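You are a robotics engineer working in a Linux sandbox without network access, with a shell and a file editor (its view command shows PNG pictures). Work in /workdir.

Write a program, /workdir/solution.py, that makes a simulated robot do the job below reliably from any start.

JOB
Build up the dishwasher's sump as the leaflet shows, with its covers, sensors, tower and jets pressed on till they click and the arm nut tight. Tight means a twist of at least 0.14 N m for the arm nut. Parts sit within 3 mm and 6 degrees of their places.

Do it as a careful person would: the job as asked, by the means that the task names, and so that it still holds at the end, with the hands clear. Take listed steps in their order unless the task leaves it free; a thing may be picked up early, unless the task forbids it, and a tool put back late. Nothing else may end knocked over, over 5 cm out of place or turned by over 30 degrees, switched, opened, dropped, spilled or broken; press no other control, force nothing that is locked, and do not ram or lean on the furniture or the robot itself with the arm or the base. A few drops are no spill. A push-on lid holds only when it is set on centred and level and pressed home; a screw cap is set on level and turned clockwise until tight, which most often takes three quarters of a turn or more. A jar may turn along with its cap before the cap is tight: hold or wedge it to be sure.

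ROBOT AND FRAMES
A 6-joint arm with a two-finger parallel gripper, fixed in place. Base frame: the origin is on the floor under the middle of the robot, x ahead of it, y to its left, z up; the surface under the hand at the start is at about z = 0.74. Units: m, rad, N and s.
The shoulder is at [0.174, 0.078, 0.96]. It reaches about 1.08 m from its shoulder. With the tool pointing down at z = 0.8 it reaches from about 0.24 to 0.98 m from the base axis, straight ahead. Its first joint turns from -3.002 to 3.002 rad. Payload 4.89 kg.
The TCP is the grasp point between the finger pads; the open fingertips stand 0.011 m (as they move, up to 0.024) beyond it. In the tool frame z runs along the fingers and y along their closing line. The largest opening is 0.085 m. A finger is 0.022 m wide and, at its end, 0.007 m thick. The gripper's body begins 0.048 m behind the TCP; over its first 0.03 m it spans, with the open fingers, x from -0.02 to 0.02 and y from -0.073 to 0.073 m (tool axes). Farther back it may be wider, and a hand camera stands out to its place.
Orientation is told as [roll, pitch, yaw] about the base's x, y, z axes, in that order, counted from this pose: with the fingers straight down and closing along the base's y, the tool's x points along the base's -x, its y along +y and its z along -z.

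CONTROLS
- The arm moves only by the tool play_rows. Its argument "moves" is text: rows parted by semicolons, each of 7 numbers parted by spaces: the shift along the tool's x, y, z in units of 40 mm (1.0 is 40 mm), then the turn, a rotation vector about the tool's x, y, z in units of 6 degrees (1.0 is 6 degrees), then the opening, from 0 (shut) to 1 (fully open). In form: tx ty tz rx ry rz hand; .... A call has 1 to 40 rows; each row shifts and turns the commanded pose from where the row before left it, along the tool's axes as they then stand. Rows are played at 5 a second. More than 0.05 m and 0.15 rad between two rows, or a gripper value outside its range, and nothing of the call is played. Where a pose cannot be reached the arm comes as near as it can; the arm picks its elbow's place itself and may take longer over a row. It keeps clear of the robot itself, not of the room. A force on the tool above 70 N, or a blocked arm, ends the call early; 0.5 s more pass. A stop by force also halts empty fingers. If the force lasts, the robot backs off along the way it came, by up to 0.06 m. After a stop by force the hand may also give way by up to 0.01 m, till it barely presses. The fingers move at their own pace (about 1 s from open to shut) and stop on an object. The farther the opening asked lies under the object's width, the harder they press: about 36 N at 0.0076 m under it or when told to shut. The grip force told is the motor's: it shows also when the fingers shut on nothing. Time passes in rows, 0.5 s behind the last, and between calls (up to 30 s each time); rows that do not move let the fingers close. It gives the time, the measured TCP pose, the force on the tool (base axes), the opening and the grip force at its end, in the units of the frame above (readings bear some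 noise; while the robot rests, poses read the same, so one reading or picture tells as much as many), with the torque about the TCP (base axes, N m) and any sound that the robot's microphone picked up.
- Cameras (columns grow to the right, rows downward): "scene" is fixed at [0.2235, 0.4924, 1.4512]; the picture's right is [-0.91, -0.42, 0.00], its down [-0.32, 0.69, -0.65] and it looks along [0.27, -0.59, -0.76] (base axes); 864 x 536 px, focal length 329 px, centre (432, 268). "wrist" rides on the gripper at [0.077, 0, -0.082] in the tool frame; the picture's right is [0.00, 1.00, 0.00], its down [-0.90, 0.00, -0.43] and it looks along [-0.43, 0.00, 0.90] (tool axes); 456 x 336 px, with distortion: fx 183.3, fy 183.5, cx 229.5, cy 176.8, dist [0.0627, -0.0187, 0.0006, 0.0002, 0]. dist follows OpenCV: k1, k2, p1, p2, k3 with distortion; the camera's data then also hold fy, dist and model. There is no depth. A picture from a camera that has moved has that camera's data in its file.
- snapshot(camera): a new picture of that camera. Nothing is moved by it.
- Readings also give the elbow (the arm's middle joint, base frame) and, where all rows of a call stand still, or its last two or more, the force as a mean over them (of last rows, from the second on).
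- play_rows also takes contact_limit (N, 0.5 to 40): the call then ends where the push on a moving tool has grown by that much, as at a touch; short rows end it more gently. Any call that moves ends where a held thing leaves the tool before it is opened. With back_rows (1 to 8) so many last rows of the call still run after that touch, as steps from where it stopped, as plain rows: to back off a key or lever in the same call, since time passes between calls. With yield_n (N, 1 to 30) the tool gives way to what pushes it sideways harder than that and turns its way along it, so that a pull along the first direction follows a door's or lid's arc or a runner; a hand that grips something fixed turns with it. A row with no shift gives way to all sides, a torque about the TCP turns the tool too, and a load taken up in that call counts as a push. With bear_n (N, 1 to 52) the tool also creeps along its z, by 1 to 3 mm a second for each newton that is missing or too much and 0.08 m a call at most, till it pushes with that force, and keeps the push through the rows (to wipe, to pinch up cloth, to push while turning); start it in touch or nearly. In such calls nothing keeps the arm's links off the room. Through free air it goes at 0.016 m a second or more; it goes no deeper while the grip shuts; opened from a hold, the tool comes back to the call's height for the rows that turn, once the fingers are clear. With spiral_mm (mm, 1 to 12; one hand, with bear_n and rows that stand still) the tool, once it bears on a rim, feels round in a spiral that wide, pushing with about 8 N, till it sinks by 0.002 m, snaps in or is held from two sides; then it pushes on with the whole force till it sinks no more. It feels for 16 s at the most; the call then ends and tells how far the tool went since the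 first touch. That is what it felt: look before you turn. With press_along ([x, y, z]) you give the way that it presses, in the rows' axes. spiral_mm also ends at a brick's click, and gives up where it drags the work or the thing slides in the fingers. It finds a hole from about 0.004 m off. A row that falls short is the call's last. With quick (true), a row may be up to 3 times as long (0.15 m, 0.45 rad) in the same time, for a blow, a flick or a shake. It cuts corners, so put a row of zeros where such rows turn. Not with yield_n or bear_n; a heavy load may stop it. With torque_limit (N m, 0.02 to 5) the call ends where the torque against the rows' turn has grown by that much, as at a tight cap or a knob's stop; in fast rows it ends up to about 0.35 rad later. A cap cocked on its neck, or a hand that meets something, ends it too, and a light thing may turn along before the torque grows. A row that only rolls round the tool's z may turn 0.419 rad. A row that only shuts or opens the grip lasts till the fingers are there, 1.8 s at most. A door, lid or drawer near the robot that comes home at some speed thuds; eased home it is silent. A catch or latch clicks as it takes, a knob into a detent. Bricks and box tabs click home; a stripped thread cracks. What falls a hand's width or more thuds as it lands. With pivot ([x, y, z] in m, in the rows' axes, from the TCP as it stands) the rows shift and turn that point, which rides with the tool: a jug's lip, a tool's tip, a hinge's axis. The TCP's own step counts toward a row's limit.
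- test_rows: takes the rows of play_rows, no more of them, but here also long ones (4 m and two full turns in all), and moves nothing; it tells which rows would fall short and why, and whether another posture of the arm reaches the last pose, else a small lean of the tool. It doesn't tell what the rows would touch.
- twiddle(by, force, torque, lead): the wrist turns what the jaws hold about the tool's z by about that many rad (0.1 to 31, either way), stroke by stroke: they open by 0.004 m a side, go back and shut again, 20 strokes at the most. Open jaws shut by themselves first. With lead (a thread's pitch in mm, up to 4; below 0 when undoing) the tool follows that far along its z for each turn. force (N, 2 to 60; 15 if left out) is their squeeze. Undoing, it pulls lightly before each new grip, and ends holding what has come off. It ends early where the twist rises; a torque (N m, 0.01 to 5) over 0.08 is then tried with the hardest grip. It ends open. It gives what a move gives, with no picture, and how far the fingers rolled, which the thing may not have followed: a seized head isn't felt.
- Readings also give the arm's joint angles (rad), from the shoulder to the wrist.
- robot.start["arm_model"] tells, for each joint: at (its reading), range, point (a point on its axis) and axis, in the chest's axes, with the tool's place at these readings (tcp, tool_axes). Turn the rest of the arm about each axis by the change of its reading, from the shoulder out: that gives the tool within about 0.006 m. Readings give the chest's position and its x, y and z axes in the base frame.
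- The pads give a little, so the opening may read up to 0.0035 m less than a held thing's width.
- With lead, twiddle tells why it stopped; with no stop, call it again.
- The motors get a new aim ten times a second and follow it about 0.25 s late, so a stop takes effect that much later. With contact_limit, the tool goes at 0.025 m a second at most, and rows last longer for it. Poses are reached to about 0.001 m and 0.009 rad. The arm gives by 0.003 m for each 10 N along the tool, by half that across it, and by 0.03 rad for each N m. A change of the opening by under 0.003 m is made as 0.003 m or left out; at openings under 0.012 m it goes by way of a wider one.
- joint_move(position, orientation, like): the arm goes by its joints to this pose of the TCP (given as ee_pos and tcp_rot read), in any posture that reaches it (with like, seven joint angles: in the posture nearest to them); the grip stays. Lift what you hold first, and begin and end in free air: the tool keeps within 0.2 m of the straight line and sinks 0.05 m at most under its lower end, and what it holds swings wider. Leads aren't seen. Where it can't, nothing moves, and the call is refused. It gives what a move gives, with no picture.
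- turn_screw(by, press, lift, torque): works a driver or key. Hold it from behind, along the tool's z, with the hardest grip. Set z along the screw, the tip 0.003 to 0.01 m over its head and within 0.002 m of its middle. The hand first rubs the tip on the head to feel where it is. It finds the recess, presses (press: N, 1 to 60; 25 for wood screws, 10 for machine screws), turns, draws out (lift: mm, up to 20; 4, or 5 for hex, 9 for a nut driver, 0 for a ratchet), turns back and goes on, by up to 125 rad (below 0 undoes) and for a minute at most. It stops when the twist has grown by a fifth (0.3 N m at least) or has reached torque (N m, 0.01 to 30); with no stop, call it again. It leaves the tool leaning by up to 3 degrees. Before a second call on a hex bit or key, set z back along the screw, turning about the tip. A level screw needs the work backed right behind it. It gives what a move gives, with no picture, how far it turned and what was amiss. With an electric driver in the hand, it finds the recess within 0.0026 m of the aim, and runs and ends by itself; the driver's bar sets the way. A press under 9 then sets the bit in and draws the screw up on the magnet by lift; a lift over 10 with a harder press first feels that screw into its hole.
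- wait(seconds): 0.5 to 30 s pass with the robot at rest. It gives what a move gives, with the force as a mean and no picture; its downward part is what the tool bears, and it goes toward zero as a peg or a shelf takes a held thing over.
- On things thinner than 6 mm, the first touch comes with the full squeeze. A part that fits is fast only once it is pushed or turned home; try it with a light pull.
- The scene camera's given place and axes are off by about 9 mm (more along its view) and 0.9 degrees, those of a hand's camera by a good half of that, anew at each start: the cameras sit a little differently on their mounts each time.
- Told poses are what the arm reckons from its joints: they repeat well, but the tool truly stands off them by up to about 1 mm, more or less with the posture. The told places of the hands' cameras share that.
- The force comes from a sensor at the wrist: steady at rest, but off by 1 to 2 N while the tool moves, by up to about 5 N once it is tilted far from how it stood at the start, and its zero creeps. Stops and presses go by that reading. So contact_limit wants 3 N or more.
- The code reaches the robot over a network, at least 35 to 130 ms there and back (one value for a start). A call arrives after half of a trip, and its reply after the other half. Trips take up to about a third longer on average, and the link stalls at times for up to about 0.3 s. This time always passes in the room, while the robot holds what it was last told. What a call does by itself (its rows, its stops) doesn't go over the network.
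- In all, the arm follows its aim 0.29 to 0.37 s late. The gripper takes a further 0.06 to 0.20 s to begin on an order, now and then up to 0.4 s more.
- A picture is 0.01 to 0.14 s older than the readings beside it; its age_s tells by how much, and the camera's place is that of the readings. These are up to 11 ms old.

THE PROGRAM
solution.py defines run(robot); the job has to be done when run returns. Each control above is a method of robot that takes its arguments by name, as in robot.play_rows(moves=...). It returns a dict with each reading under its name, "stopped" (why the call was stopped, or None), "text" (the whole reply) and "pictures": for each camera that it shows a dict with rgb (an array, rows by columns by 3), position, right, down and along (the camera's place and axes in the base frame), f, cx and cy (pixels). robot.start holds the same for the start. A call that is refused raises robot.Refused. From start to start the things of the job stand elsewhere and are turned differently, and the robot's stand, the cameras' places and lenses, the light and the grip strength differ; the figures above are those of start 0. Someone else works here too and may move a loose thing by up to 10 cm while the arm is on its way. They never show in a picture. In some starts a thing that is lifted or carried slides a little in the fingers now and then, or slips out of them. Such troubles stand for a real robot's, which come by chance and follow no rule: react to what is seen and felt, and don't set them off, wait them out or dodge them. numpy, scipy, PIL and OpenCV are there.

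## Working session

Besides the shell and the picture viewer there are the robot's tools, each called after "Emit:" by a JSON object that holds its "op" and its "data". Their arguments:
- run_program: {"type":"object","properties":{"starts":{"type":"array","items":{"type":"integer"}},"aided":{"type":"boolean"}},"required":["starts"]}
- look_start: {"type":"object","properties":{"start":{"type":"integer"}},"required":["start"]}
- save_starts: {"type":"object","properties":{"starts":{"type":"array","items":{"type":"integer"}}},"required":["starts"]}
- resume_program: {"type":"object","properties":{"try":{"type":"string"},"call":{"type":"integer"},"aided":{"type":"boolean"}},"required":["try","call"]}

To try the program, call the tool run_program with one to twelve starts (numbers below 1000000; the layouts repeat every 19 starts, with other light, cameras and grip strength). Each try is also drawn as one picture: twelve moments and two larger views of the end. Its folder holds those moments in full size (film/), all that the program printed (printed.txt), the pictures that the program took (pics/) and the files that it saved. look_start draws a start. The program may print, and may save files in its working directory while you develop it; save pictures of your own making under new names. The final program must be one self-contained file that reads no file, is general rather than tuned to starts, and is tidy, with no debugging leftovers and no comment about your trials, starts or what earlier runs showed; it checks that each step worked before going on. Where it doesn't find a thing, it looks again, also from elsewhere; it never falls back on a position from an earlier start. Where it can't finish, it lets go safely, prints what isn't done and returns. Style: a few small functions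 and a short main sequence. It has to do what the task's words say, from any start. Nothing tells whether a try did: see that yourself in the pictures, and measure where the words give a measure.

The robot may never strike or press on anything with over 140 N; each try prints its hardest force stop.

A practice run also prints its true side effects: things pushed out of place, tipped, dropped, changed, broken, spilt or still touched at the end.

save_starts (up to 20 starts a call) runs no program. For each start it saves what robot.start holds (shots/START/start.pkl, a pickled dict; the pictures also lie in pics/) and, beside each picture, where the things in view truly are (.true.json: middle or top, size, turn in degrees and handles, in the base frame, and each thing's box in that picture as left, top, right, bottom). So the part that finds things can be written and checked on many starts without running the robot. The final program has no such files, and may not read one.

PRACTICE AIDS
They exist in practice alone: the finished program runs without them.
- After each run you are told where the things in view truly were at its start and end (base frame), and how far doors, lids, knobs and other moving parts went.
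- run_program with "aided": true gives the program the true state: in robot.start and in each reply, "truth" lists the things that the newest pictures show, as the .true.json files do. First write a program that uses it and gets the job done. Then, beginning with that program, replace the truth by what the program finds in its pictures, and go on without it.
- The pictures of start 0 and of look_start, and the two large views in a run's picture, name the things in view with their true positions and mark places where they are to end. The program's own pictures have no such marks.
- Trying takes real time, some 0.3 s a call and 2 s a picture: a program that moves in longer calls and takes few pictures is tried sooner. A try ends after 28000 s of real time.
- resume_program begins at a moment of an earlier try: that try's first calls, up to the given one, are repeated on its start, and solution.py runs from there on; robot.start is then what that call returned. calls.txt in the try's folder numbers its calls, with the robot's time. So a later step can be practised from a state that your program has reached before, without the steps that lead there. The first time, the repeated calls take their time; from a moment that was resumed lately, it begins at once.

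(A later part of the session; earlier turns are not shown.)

```bash
cd /workdir && cat src/6_steps.py
```

```text
# ---------------------------------------------------------------- taking a part

def hunt(cell, part, near):
    """Looks for a part that is not where it was: first round that point, then all over the table."""
    box = cell.box()
    if near is not None:
        views = [cell.look_at(near[0] + x, near[1] + y, 0, 170) for x, y in ((-40, -50), (-40, 50))]
        if cell.identify(views, part, np.clip([near[:2] - 170, near[:2] + 170], *box)):
            return
    views = [cell.look_at(x, y, 0, 190) for x in (box[0, 0] + 110, box[0, 0] + 290) for y in np.linspace(*box[:, 1] + (130, -130), 5)]
    if not cell.identify(views, part, box):
        raise Trouble("it is nowhere to be seen")


def free_spots(cell, part):
    """Places on the bare table in front of the trays, the nearest first."""
    low, high = cell.box()
    spots = np.array(list(product(low[0] + np.array([40, 0]), np.arange(low[1] + 240, high[1] - 240, 50), [6])), float)
    spots = spots[distance(cell.standing(part), spots + (0, 0, 1e3)) > 0]
    room = np.min([np.hypot(*(spots - thing.place[:3, 3])[:, :2].T) - thing.shape.radius for thing in cell.standing(part)
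                   if thing not in cell.trays], 0)
    order = np.argsort(np.hypot(*(spots - part.place[:3, 3])[:, :2].T) + 50 * np.maximum(part.shape.radius + 45 - room, 0))
    return spots[order[:2], :2]


def goals_for(cell, part):
    """Where the part may go next, as (cost, place, home): its seat, or else a spot where it is better to take."""
    goals = [(0, cell.seat_of(part, turn), True) for turn in range(0, 360, part.period or 15)]
    rests = [(15, 0, 0)] + [(30, pitch, height) for pitch, height in part.shape.rests() if pitch < 120 and tilt(part.place) > 20]
    for (x, y), (cost, pitch, height), yaw in product(free_spots(cell, part), rests, range(0, 360, 30)):
        goals.append((cost, frame(x, y, height, yaw, pitch), False))
    return goals


def plan(cell, part, avoid):
    return choose_grip(part, cell.arm, cell.standing(part) + [cell.leaflet], goals_for(cell, part), avoid)


def look_closely(cell, part):
    """Corrects the places of the part and its neighbours from above; tells whether it was still where it had been."""
    arm, near = cell.arm, middle(part)
    views, guess = [cell.look()], frame(*near[:2], 0, heading(part.place))
    score, place = max(best_fit(views, part, guess, cell.ground(), 12, enough=0.7), snug(views, part, [part.place], [], 4), key=lambda fit: fit[0])
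    if score > POOR_MATCH and tilt(place) > 20:
        hover(cell, part, for_viewing(np.array([*near, arm.pose[3] - 70 * np.sign(arm.pose[3] + 0.1), 0])))
        views.append(cell.look())
        score, place = best_fit(views, part, guess, cell.ground(), 12, enough=0.7)
    print("  close", part.name, round(score, 2), place[:3, 3].round(1), round(heading(place), 1), round(tilt(place)), "shift", (middle(part, place) - middle(part)).round(1))  # dev
    if score < POOR_MATCH:
        if not cell.identify(views[-1:], part, np.clip([near[:2] - 130, near[:2] + 130], *cell.box())):
            hunt(cell, part, near)
        return False
    part.place = place
    for other in cell.standing(part):
        if other.seat and not other.fitted and np.linalg.norm(middle(other) - near) < 70:
            better = refine(views, other.shape, other.place, SLIDE)
            other.place = better if match(views, other, better) > CLEAR_MATCH else other.place
    return np.linalg.norm(middle(part) - near) < 3.5


def for_viewing(pose):
    """The pose with the camera no lower than the reach asks."""
    poses = [np.array([*pose[:4], lean]) for lean in np.linspace(max(pose[4], 0), pose[4], 5)]
    return next(filter(reachable, poses), pose)


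def clear_above(cell, part, pose):
    """The pose, raised till the fingers can open and shut freely over the part."""
    pose = raised(pose, top_of(part) + 35 + 0.1 * abs(pose[4]))
    while min(clearance(cell.standing(), pose, gap) for gap in (20, 45, 65, 85)) < 5:
        pose[2] += 4
    return pose


def hover(cell, part, pose):
    pose = clear_above(cell, part, pose)
    if apart(pose, cell.arm.pose).max() > 4:
        cell.travel(pose)


def approach(cell, part, avoid):
    """Hovers over the part until it is seen lying still under the hand; returns the grip for it."""
    for _ in range(6):
        grip = plan(cell, part, avoid) if tilt(part.place) < 20 else None
        cell.arm.opening = max(grip.opening, 45) if grip else FULL_GAP
        hover(cell, part, for_viewing(grip.pose if grip else np.array([*middle(part), 35, 0])))
        if look_closely(cell, part):
            grip = plan(cell, part, avoid)
            if not grip:
                raise Trouble("the hand has no room to take it")
            hover(cell, part, grip.pose)
            return grip
    raise Trouble("it does not stay where it was seen")


def holds(arm, part):
    return -4.2 < arm.gap - part.grip.width < 2.5


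def squeeze(arm, part):
    arm.grip(part.grip.width - (12 if part.clicks or part.name == NUT or part.shape.radius > 60 else 6))


def take(cell, part, grip):
    arm, part.grip = cell.arm, grip
    if arm.opening != grip.opening:
        arm.grip(grip.opening)
    for force in (6, 8):
        if not arm.feel_down(grip.pose, force) or arm.pose[2] < grip.pose[2] + 2:
            break
    else:
        raise Trouble("the fingers met something on the way down")
    squeeze(arm, part)
    if not holds(arm, part):
        raise Trouble("the fingers did not get hold of it")
    cell.held = part
    grip.hold[:3, 3] += (grip.pose[:3] - arm.pose[:3]) @ arm.tool[:3, :3] * (1, 0, 1)


def let_go(cell, part):
    """Opens the fingers a little and draws them up off the part."""
    arm = cell.arm
    part.place, cell.held = arm.tool @ part.grip.hold, None
    arm.ease()
    arm.grip(part.grip.width + 7)
    arm.move((clear_above(cell, part, arm.pose), SLOW))


# ---------------------------------------------------------------- fitting a part

def assembly(cell):
    """The shape of the sump with all that is on it."""
    prisms, holes = [cell.sump.shape.prisms], [cell.sump.shape.holes]
    for part in cell.parts:
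        if part.fitted:
            x, y, z = part.seat
            prisms.append(part.shape.prisms + (z, z, 0, x, y, 0, 0, 0))
            holes.append(part.shape.holes + (z, z, 0, x, y, 0, 0, 0))
    return Shape(np.vstack(prisms), np.vstack(holes))


def refit_sump(cell, view):
    """Corrects the place of the sump and of all on it; returns the change."""
    built = replace(cell.sump, shape=assembly(cell))
    place = refine([view], built.shape, scan([view], built, built.place, 4, 1)[1], SLIDE_AND_TURN)
    score = agreement([view], built.shape, place)[0]
    print("  sump", round(score, 2), (place[:2, 3] - built.place[:2, 3]).round(1), round(heading(place) - heading(built.place), 2))  # dev
    if score < 0.22:
        place = max(place, find_sump([view], built, place[:2, 3]), key=lambda place: agreement([view], built.shape, place)[0])
    change = place @ np.linalg.inv(built.place)
    for thing in [cell.sump] + [part for part in cell.parts if part.fitted]:
        thing.place = change @ thing.place
    return change


def check_hold(cell, view):
    """Sees whether the part still sits in the fingers as it was taken."""
    arm, part = cell.arm, cell.held
    if not holds(arm, part):
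        raise Trouble("it slipped out of the fingers")
    place = arm.tool @ part.grip.hold
    axes = arm.tool[:3, :3].T
    ways = np.array([(*axes[0], 0, 0, 0), (*axes[2], 0, 0, 0), (0, 0, 0, *axes[1])] + [(0, 0, 0, 0, 0, 1)] * bool(part.period))
    seen = refine([view], part.shape, scan([view], part, place, 8, 1, axes[[0, 2]])[1], ways)
    print("  hold", part.name, round(match([view], part, place), 2), round(match([view], part, seen), 2), ((middle(part, seen) - middle(part, place)) @ axes.T).round(1), round(tilt(seen), 1), round(wrap(heading(seen) - heading(place)), 1))  # dev
    view.cover(carry(place, part.shape.corners))


def bring_over_seat(cell, part, goal):
    """Carries the part over its seat and finds that anew; returns the seat's place."""
    for _ in range(3):
        cell.travel(for_viewing(pose_of(goal @ np.linalg.inv(part.grip.hold))))
        view, before = cell.look(), goal
        check_hold(cell, view)
        goal = refit_sump(cell, view) @ goal
        if part.name in JETS:
            refit_spray_arm(cell, view)
            goal[:2, 3] = cell.seat_of(part)[:2, 3]
        if np.linalg.norm(goal[:3, 3] - before[:3, 3]) < 6:
            return goal
    raise Trouble("the sump does not stay where it was seen")


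def lower(cell, part, goal):
    """Lowers the held part onto the goal by touch, trying round about where it catches on a rim."""
    arm = cell.arm
    pose, guided = pose_of(goal @ np.linalg.inv(part.grip.hold)), part.entry - goal[2, 3]
    if abs(pose[4] - arm.pose[4]) > 3:
        cell.travel(pose)
    height, bottom = pose[2] + guided + 5, pose[2] + (-3 if part.clicks or part.name == NUT else 0.7)
    for shift in ROUND_ABOUT:
        aim = np.array([*carry(frame(*pose[:4]), np.array([*shift, 0])), *pose[3:]])
        arm.move(*[(raised(arm.pose, height), SLOW)] * int(arm.pose[2] < height), (raised(aim, height), SLOW))
        for force in (5, 8, 12):
            touched = arm.feel_down(raised(aim, bottom), force)
            print("  lowered", part.name, shift, force, round(arm.pose[2] - pose[2], 1))  # dev
            if not touched or arm.pose[2] < pose[2] + 2.2:
                break
        if part.clicks and arm.pose[2] < pose[2] + guided - 1:
            arm.press(25)
        if arm.clicked or arm.pose[2] < pose[2] + np.clip(guided - 3, 7, 9):
            return
        height = arm.pose[2] + 3.5
    raise Trouble("it does not go down into its place")


def push_home(cell, part):
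    """Presses on the top of the part, or of what is on it, with the shut fingers; tells whether it clicked."""
    arm, nut = cell.arm, cell.part(NUT)
    cap = nut if part.name == TOWER and nut.fitted else part
    top = np.array([*cap.place[:2, 3], top_of(cap) + finger_reach(0)])
    poses = [np.array([*top, yaw, 0]) for yaw in arm.pose[3] + np.array([0, 45, -45, 90, -90, 180])]
    pose = min(filter(reachable, poses), key=lambda pose: tightness(clearance(cell.standing(cap), pose, 0)))
    arm.opening, arm.clicked = 0, False
    cell.travel(raised(pose, pose[2] + 14))
    arm.feel_down(raised(pose, pose[2] - 4))
    if arm.pose[2] > pose[2] - 3.5:
        arm.press(58)
    print("  pushed", part.name, round(arm.pose[2] - pose[2], 1), arm.clicked)  # dev
    arm.move((clear_above(cell, cap, pose), SLOW))
    return arm.clicked


def mend(cell):
    """Presses home again what was heard to pop off: the tower first, then the parts nearest to the hand."""
    arm = cell.arm
    for _ in range(3):
        if arm.popped:
            suspects = [part for part in cell.parts if part.fitted and part.clicks and part.name not in JETS]
            suspects.sort(key=lambda part: np.linalg.norm(middle(part) - arm.pose[:3]) * (part.name != TOWER))
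            arm.popped = False
            any(push_home(cell, part) for part in suspects[:1 if cell.part(TOWER).fitted else 2])


def tighten(cell, nut):
    """Spins the nut down under the fingertips, whose push keeps the tower from tipping or turning, until it is tight."""
    arm, reach = cell.arm, finger_reach(12)
    pose = np.array([*nut.place[:2, 3], top_of(nut) + reach + 2, 0, 0])
    pose[3] = posture(pose)[1] + 160
    arm.opening = 12
    arm.move((raised(pose, arm.pose[2]), SLOW))
    for _ in range(10):
        arm.move((pose, SLOW))
        zero = arm.twist  # dev
        stopped = not arm.play([arm.row(arm.sink(4) + (0, 0, 4))] * 3 + [arm.row(roll=23)] * 13, bear_n=30, torque_limit=0.18)
        nut.place[2, 3] = arm.pose[2] - reach - nut.shape.height
        print("X spin", round(nut.place[2, 3], 1), arm.load().round(1), round(arm.twist - zero, 2), round(arm.joints[-1]), arm.popped, stopped)  # dev
        if nut.place[2, 3] < 111.6:  # dev
            out = []  # dev
            if arm.joints[-1] > 100: arm.play([arm.row((0, 0, 8))] * 2 + [arm.row(roll=-23)] * 3 + [arm.row((0, 0, -4))])  # dev
            for push in (30, 30, 30, 30, 45, 45, 45):  # dev
                arm.play([arm.row(roll=3)] * 2, bear_n=push); out.append(round(arm.twist - zero, 2))  # dev
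            print("X tight", out); stopped = True  # dev
        pose[2] = top_of(nut) + reach + 2
        arm.play([arm.row((0, 0, 11))] * 2 + [arm.row()])
        arm.aim = arm.tool
        if stopped and nut.place[2, 3] < 112.5:
            return arm.move((clear_above(cell, nut, arm.pose), SLOW))
        arm.play([arm.row(roll=-23)] * int((arm.joints[-1] + 165) // 23))
    raise Failure("the nut does not come tight")


def refit_spray_arm(cell, view):
    """Sees how far the spray arm is turned against the sump, and takes the jets on it along."""
    spinner = cell.part(SPRAY_ARM)
    tries = [scan([view], spinner, cell.seat_of(spinner, skew), 2, 1) for skew in cell.skew + np.arange(-90, 90, 1.5)]
    place = refine([view], spinner.shape, max(tries, key=lambda found: found[0])[1], SLIDE_AND_TURN)
    cell.skew += wrap(heading(place) - heading(cell.sump.place) - cell.skew, 180)
    print("  skew", round(cell.skew, 2), round(agreement([view], spinner.shape, place)[0], 2), (place[:2, 3] - cell.sump.place[:2, 3]).round(1))  # dev
    spinner.place = cell.seat_of(spinner, cell.skew)
    for jet in cell.parts:
        if jet.name in JETS and jet.place is not None and jet.place[2, 3] > 100 and jet is not cell.held:
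            jet.place = cell.seat_of(jet)


def astride(cell, skew, z, turn):
    """The hand's pose astride that blade of the spray arm which has free room below it."""
    place = cell.sump.place @ frame(yaw=wrap(skew, 180)) @ frame(90, 0, z)
    return np.array([*place[:3, 3], wrap(heading(place) + turn), 0])


def turn_spray_arm(cell, goal):
    """Leads the spray arm round to that turn against the sump, with the fingers loosely round a blade."""
    arm = cell.arm
    turn = min((0, 180), key=lambda turn: max(abs(posture(astride(cell, skew, 113, turn))[2]) for skew in (cell.skew, goal)))
    for _ in range(5):
        arm.opening = 50
        cell.travel(astride(cell, cell.skew, 170, turn))
        view = cell.look()
        refit_sump(cell, view)
        refit_spray_arm(cell, view)
        if abs(wrap(cell.skew - goal, 180)) < 0.7:
            return
        path = np.linspace(wrap(cell.skew, 180), goal, 8)
        arm.move((astride(cell, path[0], 150, turn), FAST), (astride(cell, path[0], 135, turn), SLOW))
        if not arm.feel_down(astride(cell, path[0], 116, turn), 4):
            arm.grip(33)
            arm.move(*[(astride(cell, skew, 116, turn), 5) for skew in path[1:]])
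            arm.grip(28)
            arm.grip(45)
            cell.skew += goal - path[0]
        arm.move((raised(arm.pose, 160), 2 * SLOW))
    raise Trouble("the spray arm does not stay as it is turned")


def backed(pose, way):
    return np.array([*carry(hand_frame(pose), np.array([0, 0, -way])), *pose[3:]])


def pinch_plan(cell, jet):
    """A turn of the spray arm, and a pose of the hand on its side with the jet and the blade between the pads."""
    things = [thing for thing in cell.standing(jet) if thing.name not in (SPRAY_ARM, *JETS) or not thing.fitted]
    now = wrap(cell.skew, 180)

    def crowding(skew, slant, roll):
        tip = cell.sump.place @ frame(yaw=cell.skew + skew - now) @ frame(*jet.seat)
        inward = heading(tip) + 180 * (jet.seat[0] > 0)
        pose = backed(np.array([*tip[:2, 3], 108, wrap(inward + slant - roll), 0, roll]), 10)
        way = [pose, backed(pose, 25), *(raised(backed(pose, 50), z) for z in (108, 140, 200, 260, 380))]
        if not all(map(reachable, way)):
            return np.inf, None
        room = min(clearance(things + [cell.leaflet], step, PINCH_GAP) for step in way)
        return tightness(room - 3) + abs(fifth_joint(pose) + 70) / 100, (skew, pose)

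    options = product((now, *range(-80, 81, 20)), range(-90, 91, 10), (90, -90))
    return cheapest([(2 * (skew != now) + abs(skew) / 40, skew, *rest) for skew, *rest in options], crowding)[1]


def pinch_home(cell, jet):
    """Squeezes the jet onto its stud, as a push from above would lever the tower off; tells whether it clicked."""
    arm, (skew, pose) = cell.arm, pinch_plan(cell, jet)
    if abs(wrap(skew - cell.skew, 180)) > 0.7:
        turn_spray_arm(cell, skew)
    ready, upright = backed(pose, 50), within_reach([*pose[:2], 380, 0, 0])
    arm.opening, arm.clicked = PINCH_GAP, False
    cell.travel(upright)
    arm.swing(raised(ready, 380))
    if arm.glide(raised(ready, 150), FAST) and arm.glide(ready, SLOW) and arm.glide(pose, 5, contact_limit=4):
        cell.look()  # dev
        zero = arm.force  # dev
        arm.play([[0] * 6 + [gap] for gap in (36, 32, 29, 26, 22, 15, 0, 0, 0)])
        print("X pinch", pose.round(), arm.clicked, arm.popped, round(arm.gap, 1), (arm.force - zero).round(1), round(arm.tool[2, 3], 1))  # dev
        cell.look()  # dev
        arm.grip(PINCH_GAP)
    arm.glide(ready, SLOW)
    arm.glide(raised(ready, 380), FAST)
    arm.swing(upright)
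    return arm.clicked


def sits_right(cell, part, least):
    """Looks whether the part is in its seat and turned the right way, with edges that agree at least so well."""
    view, fits = cell.look(), []
    seat = min((cell.seat_of(part, turn) for turn in range(0, 360, part.period or 360)),
               key=lambda seat: abs(wrap(heading(seat) - heading(part.place))))
    for span, penalty in ((1, 0), (10, 0.12)):
        tries = [scan([view], part, turned(seat, yaw), span, 1) for yaw in (range(-15, 16, 3) if part.period else [0])]
        place = refine([view], part.shape, max(tries, key=lambda found: found[0])[1], SLIDE_AND_TURN if part.period else SLIDE)
        fits.append((agreement([view], part.shape, place)[0] - penalty, change_between(seat, place), penalty))
    score, off, wide = max(fits, key=lambda fit: fit[0])
    print("  seated", part.name, round(score, 2), off[[0, 1, 5]].round(1), wide)  # dev
    there = score > least and (not wide or np.hypot(*off[:2]) < 2.4)
    part.place = turned(seat, off[5]) if there else seat @ nudged(np.eye(4), off)
    return there and (abs(off[5]) < 3.5 or part.name == SPRAY_ARM)


def fit(cell, part, goal):
    """Sets the held part into its seat and makes it fast there."""
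    arm = cell.arm
    goal = bring_over_seat(cell, part, goal)
    arm.clicked = False
    if part.name in JETS:
        pose = pose_of(goal @ np.linalg.inv(part.grip.hold))
        arm.move((raised(pose, pose[2] + 13), SLOW))
        arm.move((raised(pose, pose[2] + 4), 2))
        cell.look()  # dev
    else:
        lower(cell, part, goal)
    for _ in range(7 * (part.name == NUT)):
        arm.bear(12, roll=30)
    let_go(cell, part)
    part.place = goal
    if part.name == NUT:
        tighten(cell, part)
        part.fitted = True
    elif part.clicks and arm.clicked and not arm.popped:
        part.fitted = True
    else:
        settle(cell, part, 0.1)


def settle(cell, part, least):
    """Counts the part as fitted if it is seen in its seat and, where it has to, clicks home there."""
    if cell.arm.popped and not cell.arm.clicked and cell.part(TOWER).fitted:
        mend(cell)
    if not sits_right(cell, part, least):
        raise Trouble("it does not sit right")
    if part.clicks and not (pinch_home if part.name in JETS else push_home)(cell, part):
        raise Trouble("it does not click home")
    part.fitted = True


def set_aside(cell, part, goal):
    pose = pose_of(goal @ np.linalg.inv(part.grip.hold))
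    cell.travel(pose)
    cell.arm.move((raised(pose, pose[2] + 12), SLOW))
    cell.arm.feel_down(raised(pose, pose[2] - 4), 4)
    let_go(cell, part)
    part.place = goal


def recover(cell):
    """Gets the hand free and empty after a step that failed."""
    arm, part = cell.arm, cell.held
    arm.ease()
    if part and holds(arm, part):
        part.place = arm.tool @ part.grip.hold
        return set_aside(cell, part, frame(*free_spots(cell, part)[0], 0, heading(part.place)))
    if part:
        part.place, cell.held = None, None
    arm.grip(max(arm.opening, arm.gap + 6))
    arm.move((raised(arm.pose, arm.pose[2] + 30), SLOW))


def install(cell, part):
    """Takes the part and fits it, trying anew after whatever goes wrong."""
    avoid, near = [], None
    for _ in range(8):
        grip = None
        try:
            if near is not None:
                recover(cell)
            if part.place is None:
                hunt(cell, part, near)
            near = None
            grip = approach(cell, part, avoid)
            print("  grip", part.name, grip.pose.round(1), grip.opening, grip.home, pose_of(grip.goal @ np.linalg.inv(grip.hold)).round(), grip.hold[:3, 3].round(1))  # dev
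            take(cell, part, grip)
            (fit if grip.home else set_aside)(cell, part, grip.goal)
        except Trouble as trouble:
            print(f"{part.name}: {trouble}")
            avoid += [grip.pose[3]] if grip and not cell.held else []
            near = cell.arm.pose[:3]
        if part.fitted:
            mend(cell)
            return turn_spray_arm(cell, 0) if part.name in (NUT, JETS[-1]) else None
    raise Failure(f"the {part.name} could not be fitted")


def run(robot):
    cell = Cell(robot)
    try:
        survey(cell)
        for part in cell.parts:
            install(cell, part)
        print("The sump is built up.")
    except (Trouble, Failure, robot.Refused) as trouble:
        print(f"Stopped: {trouble}. Not fitted: {', '.join(part.name for part in cell.parts if not part.fitted)}.")
    with suppress(Trouble, robot.Refused):
        recover(cell)
        cell.arm.move((raised(cell.arm.pose, max(cell.arm.pose[2], 230)), 2 * SLOW))
```

```bash
cd /workdir && cat src/dev.py && cat tmp/tum.py && cat dv.py && cat tmp/st.py && cat tmp/drops.py && ls runs | tail -30
```

```text
_run = run
np.set_printoptions(suppress=True, legacy='1.25')
_cells, _init = [], Cell.__init__


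def _new(self, robot):
    _init(self, robot); _cells.append(self)


Cell.__init__ = _new


def _state():
    c = _cells[-1]
    return dict(mount=c.mount.copy(), gain=c.gain.copy(), sump=c.sump.place, trays=[t.place for t in c.trays], fixtures=[t.place for t in c.fixtures],
                leaflet=c.leaflet and (c.leaflet.place, c.leaflet.shape.prisms), parts={p.name: (p.place, p.fitted) for p in c.parts},
                held=c.held and (c.held.name, c.held.grip.hold.copy(), c.held.grip.width))


class _Spy:
    def __init__(s, robot):
        import time
        s.states = {}
        s.robot, s.start, s.Refused, s.rec, s.t0, s.clock = robot, robot.start, robot.Refused, [('start', {}, robot.start)], time.time(), 0

    def __getattr__(s, name):
        def call(**kw):
            import time, pickle
            r = getattr(s.robot, name)(**kw)
            s.rec.append((name, kw, r))
            if name == 'snapshot' and _cells: s.states[len(s.rec) - 1] = _state()
            s.clock = r.get('clock', s.clock)
            skip = ('clock', 'ee_pos', 'tcp_rot', 'force:', 'wrist_torque', 'finger_gap', 'gripper_force', 'joint', 'elbow', 'chest', 'mean force')
            extra = ' | '.join(l[:110] for l in r['text'].split('\n') if not l.startswith(skip))
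            opts = {k: v for k, v in kw.items() if k != 'moves'}
            if 'ee_pos' in r:
                print('   #%d t%.0f w%.0f %s n%d %s p(%.1f %.1f %.1f) y%.0f l%.0f F%s T%.3f g%.1f/%.0f %s' % (len(s.rec) - 1, s.clock, time.time() - s.t0, name[:4], kw.get('moves', '').count(';') + 1, opts or '',
                      r['ee_pos'][0] * 1e3, r['ee_pos'][1] * 1e3, r['ee_pos'][2] * 1e3 - 740, np.degrees(r['tcp_rot'][2]), np.degrees(r['tcp_rot'][1]), r['force'], r['wrist_torque'][2], r['finger_gap'] * 1e3, r['gripper_force'], extra))
            else:
                print('   #%d %s' % (len(s.rec) - 1, name))
            return r
        return call


def run(robot):
    import sys, pickle, traceback, time
    out = sys.stdout
    sys.stdout = open('log.txt', 'w', buffering=1)
    spy = _Spy(robot)
    try:
        _run(spy)
    except Exception:
        traceback.print_exc(file=sys.stdout)
    finally:
        pickle.dump(spy.rec, open('rec.pkl', 'wb')); pickle.dump(spy.states, open('states.pkl', 'wb'))
        sys.stdout.close(); sys.stdout = out
        lines = [l for l in open('log.txt') if not l.startswith('  ')]
        print('sim %.0f wall %.0f' % (spy.clock, time.time() - spy.t0), ''.join(lines[-2:])[-200:])
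exec(open('/workdir/tmp/st.py').read())
def rolled(r): return nudged(np.eye(4),np.array([0,0,0,r,0,0.]))
def attitudes(thing,yaw):
    if thing.shape.radius>60:
        return [frame(yaw=yaw+flip+turn,pitch=pitch)@rolled(roll) for flip in range(0,thing.period,180) for turn in (-7,-3.5,0,3.5,7) for pitch in range(-24,25,8) for roll in (0,22,-22,90,-90,180)]
    return [frame(yaw=yaw,pitch=pitch) for pitch in range(0,181,15) for yaw in np.linspace(0,360,1+int(23.9*np.sin(np.radians(pitch))),endpoint=False)]
def sight_axes(views,point):
    ray=np.mean([(point-v.eye)/np.linalg.norm(point-v.eye) for v in views],0); ray/=np.linalg.norm(ray)
    a=np.cross(ray,(1,0,0)); a/=np.linalg.norm(a)
    return np.array([a,np.cross(ray,a),2*ray])
def tumble(views,thing,point,yaw,span=14,top=8):
    axes=sight_axes(views,point); tries=[]
    for turn in attitudes(thing,yaw):
        turn[:3,3]=point-middle(thing,turn)
        tries.append(scan(views,thing,turn,span,span/5,axes))
    fits=[]
    for _,place in sorted(tries,key=lambda f:-f[0])[:top]:
        if thing.period and thing.shape.radius<60:
            place=max((scan(views,thing,place@frame(yaw=s),2,1,axes) for s in range(0,thing.period,15)),key=lambda f:f[0])[1]
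        else: place=scan(views,thing,place,2,1,axes)[1]
        for _ in range(3): place=refine(views,thing.shape,place,np.eye(6))
        fits.append((match(views,thing,place),place))
    return sorted(fits,key=lambda f:-f[0])
def centre(thing,place): 
    c=carry(place,thing.shape.corners); return (c.max(0)+c.min(0))/2
def load(i):
    for d in pickle.load(open(f'/workdir/tmp/drops{i}.pkl','rb')):
        c=load_cell(d['run'],d['calls'][0]); d['cell']=c; d['views']=[mkview(s,c.mount,c.gain) for s in d['snaps']]; d['part']=c.part(d['name']); d['part'].place=None
        yield d
if __name__=='__main__':
    rng=np.random.default_rng(0); ims=[]
    for i in map(int,sys.argv[1]):
      for d in load(i):
        if not d['truth']: continue
        P=d['part']; c,yaw,tl=d['truth']; t0=time.time()
        f=tumble(d['views'][2:],P,c+rng.normal(0,4,3),yaw+rng.normal(0,2))
        s,p=f[0]; e=carry(p,np.array([0,0,P.shape.height/2]))-c
        ok=np.linalg.norm(e)<4 and abs(tilt(p)-tl)<8
        print(d['run'][9:],P.name[:9],'%.2f e%.0f T%.0f/%.0f %.0fs'%(s,np.linalg.norm(e),tilt(p),tl,time.time()-t0),'' if ok else 'BAD '+str([(round(s,2),round(tilt(p))) for s,p in f[1:4]]),flush=True)
        if not ok: ims.append(crop(d['views'][2],P.shape,p,230,d['run'][9:]+P.name))
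    cv2.imwrite(f'/workdir/tmp/t{sys.argv[1]}.jpg',grid(ims,6))
import pickle,glob,time,sys
for f in ('0_head','1_shapes','1b_parts','2_vision','2b_search','3_arm','4_plan','5_cell','6_steps'): exec(open(f'/workdir/src/{f}.py').read())
np.set_printoptions(suppress=True,precision=2,linewidth=170)
def grid(ims,n):
    ims=list(ims)
    while len(ims)%n: ims.append(np.zeros_like(ims[0]))
    return np.vstack([np.hstack(ims[i:i+n]) for i in range(0,len(ims),n)])
def snaps(run):
    rec=pickle.load(open(f'/workdir/runs/{run}/rec.pkl','rb')); out=[]
    class R: start=rec[0][2]
    a=Arm(R)
    for i,(n,k,r) in enumerate(rec):
        if 'ee_pos' in r: a.read(r)
        if n=='snapshot': out.append((r['pictures'][k['camera']],a.tool,a.gap,r.get('truth'),i))
    return out
def mkview(s,mount=np.zeros(6),gain=np.ones(3)):
    v=View(s[0],s[1],s[2],mount,gain); v.truth=s[3]; v.call=s[4]; return v
def tplace(t):
    c=np.array(t['centre'])*1000-TABLE
    return frame(c[0],c[1],t['foot_top_z'][0]*1000-740,t['yaw'])
def crop(v,shape,place,size=400,label='',dots=True,pad=1.25,gain=1.15):
    c=v.project(carry(place,shape.corners)); m=(c.max(0)+c.min(0))/2; h=(c.max(0)-c.min(0)).max()/2*pad+6; k=size/2/h
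    A=np.array([[k,0,size/2-k*m[0]],[0,k,size/2-k*m[1]]])
    im=cv2.warpAffine(v.rgb[:,:,::-1].copy(),A,(size,size),flags=cv2.INTER_CUBIC); im=(np.clip(im/255*gain,0,1)**0.75*255).astype(np.uint8)
    if dots:
        for p in v.edges(shape,place)[1]: cv2.circle(im,tuple(np.round(A@[*p,1]).astype(int)),1,(0,255,0) ,-1)
    cv2.putText(im,label,(3,14),0,0.5,(0,255,255)); return im
CAL=pickle.load(open('/workdir/tmp/cal.pkl','rb'))
def old_views(run,names=None):
    c=np.load('/workdir/tmp/c0.npy'); m=np.r_[c[:3]*1000+(0,0,0.2),np.degrees(c[3:6])]; out=[]
    for i,p in enumerate(pickle.load(open(f'/workdir/runs/{run}/shots.pkl','rb'))):
        if p['cam']!='wrist' or (names and not names(i,p['name'])): continue
        T=np.eye(4); T[:3,:3]=p['R']; T[:3,3]=p['p']*1000-TABLE
        v=View(p,T,85,m,np.ones(3)); v.truth=p['truth']; v.name=p['name']; out.append(v)
    return out
def tr(v,n): return [t for t in v.truth if t['name']==n]
import copy
def cut(v,shape,place,pad=30):
    c=v.project(carry(place,shape.corners)); a=np.maximum(c.min(0)-pad,0).astype(int); b=np.minimum(c.max(0)+pad,(912,672)).astype(int); w=copy.copy(v)
    for k in ('rgb','slope','lines','soft_lines','free'): setattr(w,k,getattr(v,k)[a[1]:b[1],a[0]:b[0]].copy())
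    w.lens=v.lens[0],v.lens[1]-a; return w
PARTS={p.name:p for p in parts()}; PARTS['short spray arm']=PARTS['spray arm']; PARTS['end jet']=PARTS['first end jet']; PARTS['dishwasher sump']=sump()
STARTS=(2,3,4,5,8,10,11,12,13,14,16,18)
def plate_gain(w,sp):
    pts=carry(sp,np.array([(x,y,20.) for x in range(-90,70,8) for y in (-48,48,-55,55,80)]))
    c=np.median(sample(w.rgb,w.project(pts))[w.shows(pts)],0); return c.mean()/c
import io,contextlib
def offline(s,ident=True):
    S=snaps(f'011_start{s}'); sp,m=CAL[s]; gain=plate_gain(mkview(S[4],m),sp)
    rec=pickle.load(open(f'/workdir/runs/011_start{s}/rec.pkl','rb'))
    class R: start=rec[0][2]
    cell=Cell(R); V=[mkview(S[k],m,gain) for k in range(8)]; cell.mount,cell.gain=m,gain
    T={t['name']:t for sn in S[:8][::-1] for t in sn[3]}; o=tplace(T['diverter disc'])[:2,3]-(818,-145)
    cell.trays=[replace(tray(),place=frame(*(o+c))) for c in ((710,-120),(710,480))]; cell.sump.place=sp; cell.fixtures=[replace(holders(),place=cell.trays[0].place)]
    cell.leaflet=Thing("leaflet", Shape([(0, 310, 0, 50, 0, 50, 300)]), place=frame(o[0]+710 + 172, o[1]+180, 0, 0, 15))
    if ident:
      with contextlib.redirect_stdout(io.StringIO()):
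        identify_all(cell,V[1:])
    return cell,V,S,T
import re
def runlog(run):
    """mount, sump place, gain, snapshots by call, list of (tag, name, last snapshot call)"""
    txt=open(f'/workdir/runs/{run}/log.txt').read()
    g=re.findall(r'calibrated \[([^]]*)\] \[([^]]*)\] (\S+)',txt)[-1]
    m=np.array(g[0].split(),float); sp=frame(*map(float,g[1].split()),0,float(g[2]))
    S={s[4]:s for s in snaps(run)}; ev=[]; last=None; cal=None
    for l in txt.split('\n'):
        k=re.match(r'   #(\d+) snapshot',l)
        if k: last=int(k.group(1))
        if 'calibrated' in l: cal=last
        k=re.match(r'  (close|hold|seated|identify) ([a-z ]+?) [\d\[]',l)
        if k: ev.append((k.group(1),k.group(2),last))
    gain=plate_gain(mkview(S[cal],m),sp)
    return m,sp,gain,S,ev
exec(open('/workdir/dv.py').read())
def load_cell(run,call=None):
    ST=pickle.load(open(f'/workdir/runs/{run}/states.pkl','rb')); st=ST[call if call else max(ST)] if not call or call in ST else ST[max(k for k in ST if k<=call)]
    class R: start=pickle.load(open('/workdir/shots/0/start.pkl','rb'))
    c=Cell(R); c.mount,c.gain,c.sump.place=st['mount'],st['gain'],st['sump']
    c.trays=[replace(tray(),place=p) for p in st['trays']]; c.fixtures=[replace(holders(),place=p) for p in st['fixtures']]
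    c.leaflet=Thing('leaflet',Shape(st['leaflet'][1]),place=st['leaflet'][0])
    for p in c.parts: p.place,p.fitted=st['parts'][p.name]
    return c
exec(open('/workdir/tmp/st.py').read())
def drops():
    out=[]
    for d in sorted(glob.glob('/workdir/runs/020_*')):
        run=d.split('/')[-1]; txt=open(d+'/log.txt').read(); S={s[4]:s for s in snaps(run)}
        for k in re.finditer(r'X drop ([a-z ]+) \[(.*?)\]|(spray tower): it slipped',txt):
            name=k.group(1) or k.group(3); rest=txt[k.end():]
            near=np.array(k.group(2).split(),float) if k.group(1) else np.array([697,242,123.])
            at=re.search(r'X (at|gone) [a-z ]+(?:\[(.*?)\] (\S+) (\S+))?',rest) if k.group(1) else None
            n=4 if at and at.group(1)=='at' else 2
            calls=[int(x) for x in re.findall(r'#(\d+) snapshot',rest)[:n]]
            truth=(np.array(at.group(2).split(),float),float(at.group(3)),float(at.group(4))) if n==4 else None
            out.append(dict(run=run,name=name,near=near,calls=calls,snaps=[S[c][:3]+(None,c) for c in calls],truth=truth))
    return out
if __name__=='__main__':
    D=drops(); print(len(D))
    for i in range(3): pickle.dump(D[i::3],open(f'/workdir/tmp/drops{i}.pkl','wb'))
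    print([(d['name'][:8],round(np.hypot(*(d['truth'][0]-d['near'])[:2]))) for d in D if d['truth']])
    ims=[]
    for d in D:
        if d['truth'] and d['name'] in('spray arm','coarse filter','fine filter','flat screen'):
            im=d['snaps'][2][0]['rgb'][20:300,60:400,::-1].copy(); im=cv2.resize(im,None,fx=0.7,fy=0.7,interpolation=cv2.INTER_AREA); cv2.putText(im,d['run'][9:]+' '+d['name']+' %d'%d['truth'][2],(2,12),0,0.45,(0,255,255)); ims.append(im)
    cv2.imwrite('/workdir/tmp/a.jpg',grid(ims,6))
018_start0
018_start1
018_start11
018_start12
018_start16
018_start2
018_start5
018_start6
018_start7
018_start9
019_start0
019_start1
019_start12
019_start16
019_start2
019_start5
019_start6
019_start7
020_start19
020_start20
020_start21
020_start22
020_start23
020_start24
020_start25
020_start26
020_start27
020_start28
020_start34
020_start36
```

```bash
cd /workdir && cat tmp/exp5.py && cat tmp/brief.py tmp/plan.py log.sh; ls tmp; ls start0/pics; df -h /workdir | tail -1
```

```text
def run(robot):
    import pickle
    cell = Cell(robot); arm = cell.arm
    survey(cell)
    rng = np.random.default_rng(int(cell.gain[0] * 1e6))
    built = rng.random() < 0.55
    for name in ["drain cover", TOWER, "fine filter", "flat screen"] * int(built):
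        install(cell, cell.part(name))
    names = ["coarse filter", SPRAY_ARM, "flood float", "diverter disc", NUT, JETS[0], "arm bearing"] if built else \
        [TOWER, "fine filter", "drain cover", "flat screen", "coarse filter", SPRAY_ARM, "drain rotor", "soil sensor", "valve cap"]
    for name in names:
        part = cell.part(name)
        try:
            if part.place is None: hunt(cell, part, None)
            grip = approach(cell, part, []); take(cell, part, grip)
            put = pose_of(cell.seat_of(part) @ np.linalg.inv(grip.hold)) if not grip.home else pose_of(grip.goal @ np.linalg.inv(grip.hold))
            f = rng.uniform(0.25, 0.9); way = put - arm.pose; way[3] = wrap(way[3])
            cell.travel(within_reach(arm.pose + f * way)); arm.move((raised(arm.pose, max(arm.pose[2], 150 if built else 120)), SLOW))
            cell.held = None; part.place = None; near = arm.pose[:3].copy()
            arm.grip(grip.width + 14); robot.wait(seconds=1.5)
            print("X drop", name, near.round(), built)
            T = []
            for x, y, yaw in ((-30, -60, 25), (-30, 60, -25)):
                cell.look_at(near[0] + x, near[1] + y, yaw, 175); T += robot.rec[-1][2]['truth']
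            tn = {'spray arm': 'short spray arm'}.get(name, 'end jet' if 'jet' in name else name)
            T = [t for t in T if t['name'] == tn]
            if not T: print("X gone", name); continue
            t = min(T, key=lambda t: np.hypot(t['centre'][0] * 1000 - near[0], t['centre'][1] * 1000 - near[1]))
            c = np.array(t['centre']) * 1000 - TABLE; top = t['foot_top_z'][1] * 1000 - 740
            print("X at", name, c.round(), t['yaw'], t['tilt'], round(top))
            for yaw in (40, -40):
                pose = for_viewing(np.array([*c[:2] + rng.normal(0, 4, 2), top + 45, yaw, 0]))
                while min(clearance(cell.standing() + [cell.leaflet], pose, g) for g in (65, 85)) < 8: pose[2] += 4
                pose[2] = max(pose[2], 105)
                cell.travel(within_reach(pose)); cell.look()
            part.place = frame(*c[:2], max(top - part.shape.height, 0), t['yaw'])
        except Trouble as e:
            print("X trouble", name, e); cell.held = None; arm.grip(85); arm.move((raised(arm.pose, 200), SLOW))
import sys,re,itertools
for run in sys.argv[1:]:
    out=[]; cur=''
    for l in open(f'/workdir/runs/{run}/log.txt'):
        l=l.rstrip()
        k=re.match(r'  grip ([a-z ]+?) \[',l)
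        if k: cur=k.group(1)
        n=re.match(r'   #(\d+)',l)
        if n: call=n.group(1)
        h=re.search(r'heard: ([^|]*)',l)
        if h and h.group(1).strip()!='snap': out.append(f'#{call} [{cur}] {h.group(1).strip()}')
        if 'passed its limit' in l: out.append(f'#{call} [{cur}] FORCE')
        if not l.startswith(' '): out.append((f'#{call} ' if 'nowhere' not in l else '')+l[:60])
        k=re.match(r'  lowered ([a-z ]+?) (\(.*\)) 5 ',l)
        if k and k.group(2)!='(0, 0)': out.append(f'{k.group(1)} search')
        k=re.match(r'  close ([a-z ]+?) (\d\S*) .* shift \[(.*)\]',l)
        if k and (float(k.group(2))<0.3 or max(abs(float(x)) for x in k.group(3).split())>3.5): out.append(f'#{call} moved {k.group(1)}')
    print(run,' | '.join(k+(f' x{n}' if n>1 else '') for k,n in ((k,len(list(g))) for k,g in itertools.groupby(out))))
exec(open('/workdir/dv.py').read())
for s in map(int,sys.argv[1:]):
    t0=time.time(); cell,V,S,T=offline(s); T['spray arm']=T.get('short spray arm'); out=['%.0fs'%(time.time()-t0)]
    for p in cell.parts:
        t0=time.time(); t=T.get(p.name)
        try:
            if p.place is None: raise Trouble('none')
            e=np.hypot(*(carry(p.place,np.array([0,0,p.shape.height/2]))[:2]-np.array(t['centre'][:2])*1000)) if t else 0
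            g=plan(cell,p,[])
            if not g: raise Trouble('no room T%.0f'%tilt(p.place))
            put=pose_of(g.goal@np.linalg.inv(g.hold)); th=cell.standing(p)+[cell.leaflet]; c=clearance(th+[p],g.pose,g.opening),clearance(th,put,g.width+6)
            if g.pose[4] or not g.home or min(c)<2 or e>2.5 or tilt(p.place)>1 or g.opening-g.width<10: out.append('%s e%.0f T%.0f y%.0f l%.0f o%.0f>y%.0f l%.0f %sc%.1f/%.1f %.1fs'%(p.name,e,tilt(p.place),g.pose[3],g.pose[4],g.opening-g.width,put[3],put[4],'' if g.home else 'SPOT ',*c,time.time()-t0))
        except Trouble as e: out.append(p.name+' '+str(e))
        p.place=cell.seat_of(p); p.fitted=True
    print(s,' | '.join(out),flush=True)
R=${1:-$(ls -d runs/*|tail -1)}; sed 's/stopped in row/ST/; s/mean force: \[[^]]*\]//; s/the force on the tool changed by as much as was asked//; s/; the commanded pose now lies.*got//' $R/log.txt | cut -c1-${2:-200}
a.jpg
a.png
a.py
all.jpg
all.py
armerr.py
b.jpg
b.py
brief.py
c.py
c0.npy
cal.pkl
d.py
disc.py
drops.py
drops0.pkl
drops1.pkl
drops2.pkl
e.py
exp.py
exp1.py
exp2.py
exp3.py
exp4.py
exp5.py
fit.py
gain.pkl
holds.py
l.png
leaf.jpg
mask.npy
o.png
o1
o2
pin.py
plan.py
s1.jpg
s6.jpg
s7.jpg
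s9.jpg
seat.py
seated.py
seated2.py
shapes0.py
slips.py
src_v1
src_v2
src_v3
st.py
sumpfit.py
survey.py
t0.jpg
t1.py
top.jpg
tr.py
tum.py
v1.py
000_scene.json
000_scene.png
000_wrist.json
000_wrist.png
/dev/vda        252G  3.2G   78G   4% /
```

View /workdir/start0/pics/000_scene.png

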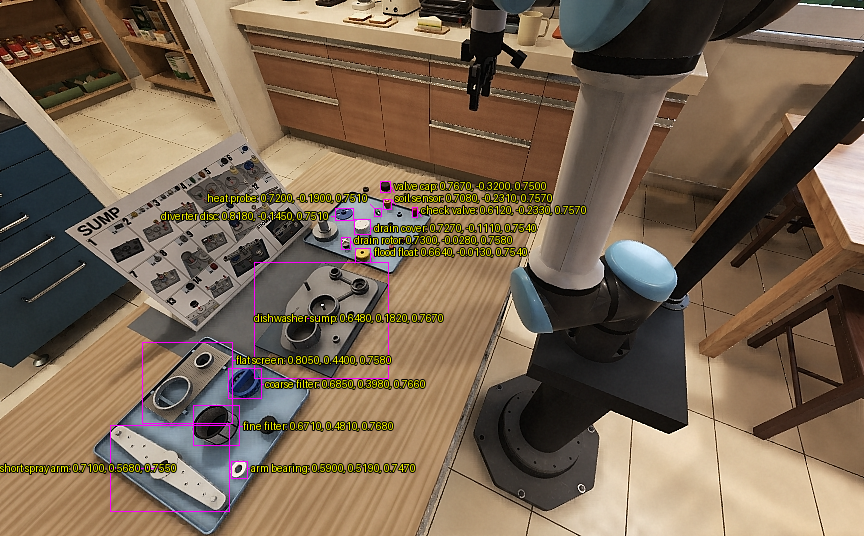

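```bash
cd /workdir && for r in runs/019_*; do echo $r $(grep -E '^X (spin|tight)' $r/log.txt | cut -c3-70 | tr '\n' '|'); done | cut -c1-600; grep -n -A14 'lowered arm nut' runs/019_start5/log.txt | tail -5 | cut -c1-220;  grep -n -B4 -A12 -m1 'X spin' runs/019_start5/log.txt | cut -c1-220
```

```text
runs/019_start0 spin 117.1 [-5.1 0.9 29.7] 0.03 139 True False|spin 114.8 [-3.3 -1.4 29.8] 0.03 139 True False|spin 112.0 [-4. -2. 28.7] 0.02 139 True False|spin 111.0 [-2.1 3.8 27.9] 0.04 139 True False|spin 110.8 [-0.3 1.1 2.6] 0.04 -125 True True|tight [0.17, 0.22, 0.23, 0.24, -0.1, 0.33, 0.35]|spin 110.7 [-0.1 0.4 0.3] 0.01 -145 True True|tight [0.18, 0.21, 0.21, 0.23, 0.29, 0.31, -0.03]|
runs/019_start1 spin 118.9 [-1.1 0. 0.8] -0.02 -160 True True|
runs/019_start12 spin 117.3 [-4.6 -1.1 28.9] 0.03 139 False False|spin 116.1 [-3.5 -1.1 28.7] 0.01 139 True False|spin 114.5 [-3.9 -1.7 31. ] 0.04 139 True False|spin 113.0 [-1.3 0.6 29.9] 0.04 139 True False|spin 111.6 [-1.9 -0.7 27.4] 0.02 139 True False|spin 111.1 [-2.5 0.1 3.1] -0.01 77 True True|tight [0.2, 0.29, 0.27, 0.25, 0.35, 0.36, 0.29]|spin 112.2 [0.5 1. 4.3] -0.01 -146 True True|
runs/019_start16 spin 117.1 [-1.4 -0.7 29. ] 0.07 139 False False|spin 115.6 [-3.4 0.3 31.1] 0.04 139 False False|spin 114.3 [-2.5 0.1 28. ] 0.0 138 False False|spin 112.7 [-2.9 -0.7 30.5] 0.0 139 False False|spin 111.0 [-4.3 0.4 29.6] 0.02 138 True False|tight [0.02, 0.02, -0.01, 0.02, 0.03, -0.02, -0.01]|spin 110.9 [-1.3 0.2 2.7] 0.04 -107 True True|tight [0.18, 0.21, 0.19, 0.2, 0.19, 0.36, 0.35]|spin 111.9 [-1.7 0. 3.7] -0.03 -129 True True|
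runs/019_start2 spin 117.5 [-3.6 -0.9 28.3] 0.03 139 False False|spin 115.1 [-0.4 0.8 27.2] 0.04 139 True False|spin 113.8 [-4.1 -0.2 28.1] 0.01 139 True False|spin 112.4 [-4.8 0.5 29.4] 0.02 139 True False|spin 110.5 [-4.7 1.2 30.8] 0.05 139 True False|tight [0.05, 0.05, 0.04, 0.05, 0.07, 0.11, 0.18]|spin 111.0 [ 0. -0.7 2.2] 0.01 -142 True True|tight [0.18, 0.23, 0.23, 0.23, 0.3, 0.33, 0.33]|
runs/019_start5 spin 117.5 [-4.6 -1.6 28.5] 0.02 139 False False|
runs/019_start6 spin 116.9 [-3.7 0.3 30.1] 0.03 139 False False|spin 115.5 [-4.5 0.8 29.4] 0.01 139 False False|spin 114.0 [-4.4 -0.3 29.2] 0.02 139 False False|spin 112.7 [-2.3 -0.9 29.5] 0.01 139 False False|spin 110.3 [-5. -4.1 31.1] 0.0 139 False False|tight [0.02, 0.03, 0.01, 0.02, 0.04, 0.02, 0.02]|spin 110.4 [-0.6 0.1 3.8] 0.0 -80 True True|tight [0.17, 0.2, 0.19, 0.19, 0.23, 0.26, 0.25]|
runs/019_start7 spin 116.9 [-4.3 -0.4 28.6] 0.04 139 False False|spin 115.1 [-2.8 -1.6 27.4] 0.02 139 True False|spin 113.9 [-2.1 -1.5 29.3] 0.03 139 True False|spin 112.2 [-4.4 -1.5 27.6] 0.03 139 True False|spin 110.7 [-6.8 -0.8 31. ] 0.02 139 True False|tight [0.02, 0.03, 0.02, 0.0, 0.02, 0.02, 0.05]|
124-   #81 t155 w718 play n4  p(667.9 274.0 169.7) y-41 l-0 F[0.8, 0.2, 0.0] T-0.010 g37.3/0 
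125-   #82 t161 w730 play n28  p(667.8 274.1 169.9) y173 l0 F[0.6, 0.4, 0.4] T0.000 g12.5/0 
126-   #83 t162 w732 play n2  p(668.0 274.2 162.1) y173 l0 F[0.4, -0.1, 1.3] T0.010 g12.5/0 
127-   #84 t167 w752 play n16 {'bear_n': 30, 'torque_limit': 0.18} p(668.1 273.4 156.9) y-126 l0 F[-4.2, -1.7, 29.8] T0.030 g9.6/7 
128-X spin 117.5 [-4.6 -1.6 28.5] 0.02 139 False False
124-   #81 t155 w718 play n4  p(667.9 274.0 169.7) y-41 l-0 F[0.8, 0.2, 0.0] T-0.010 g37.3/0 
125-   #82 t161 w730 play n28  p(667.8 274.1 169.9) y173 l0 F[0.6, 0.4, 0.4] T0.000 g12.5/0 
126-   #83 t162 w732 play n2  p(668.0 274.2 162.1) y173 l0 F[0.4, -0.1, 1.3] T0.010 g12.5/0 
127-   #84 t167 w752 play n16 {'bear_n': 30, 'torque_limit': 0.18} p(668.1 273.4 156.9) y-126 l0 F[-4.2, -1.7, 29.8] T0.030 g9.6/7 
128:X spin 117.5 [-4.6 -1.6 28.5] 0.02 139 False False
129-   #85 t168 w756 play n3  p(667.6 274.5 164.4) y-126 l-0 F[-0.7, 0.3, 0.0] T0.000 g11.9/0 stopped in row 3: the held thing left the tool; the commanded pose is now the measured one
130-arm nut: it slipped out of the fingers
131-   #86 t168 w758 play n1  p(667.5 274.5 164.2) y-126 l-0 F[-0.6, 0.2, -0.2] T-0.010 g18.2/0 
132-   #87 t170 w761 play n4  p(667.3 274.6 193.9) y-126 l-0 F[0.3, 0.6, 0.1] T-0.020 g18.2/0 
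133-   #88 t171 w764 play n3  p(669.4 273.8 168.1) y-120 l-0 F[0.1, 0.8, 0.3] T0.010 g45.2/0 
134-   #89 snapshot
135-  close arm nut 0.51 [668.3 273.2 117.5] -101.2 0 shift [-0.5 -0.7  0. ]
136-  grip arm nut [ 668.3  273.2  143.8 -120.     0. ] 43 True [669. 274. 147. 165.   0.] [ 0.  -0.  26.3]
137-   #90 t173 w769 play n1  p(669.4 273.8 168.1) y-120 l-0 F[0.3, 0.6, 0.3] T0.010 g41.9/0 
138-   #91 t175 w772 play n7 {'contact_limit': 6} p(668.6 273.0 143.6) y-120 l0 F[0.0, 0.3, 0.4] T-0.010 g41.9/0 
139-   #92 t176 w778 play n1  p(668.3 273.2 143.8) y-120 l0 F[-1.3, 1.3, 0.8] T0.010 g29.7/43 
140-   #93 t178 w785 play n39  p(668.2 273.1 158.5) y-103 l0 F[0.2, 0.5, 0.6] T0.000 g18.2/0 heard: pop | stopped in row 6: the held thing left the tool; the commanded pose is now the measured one
```

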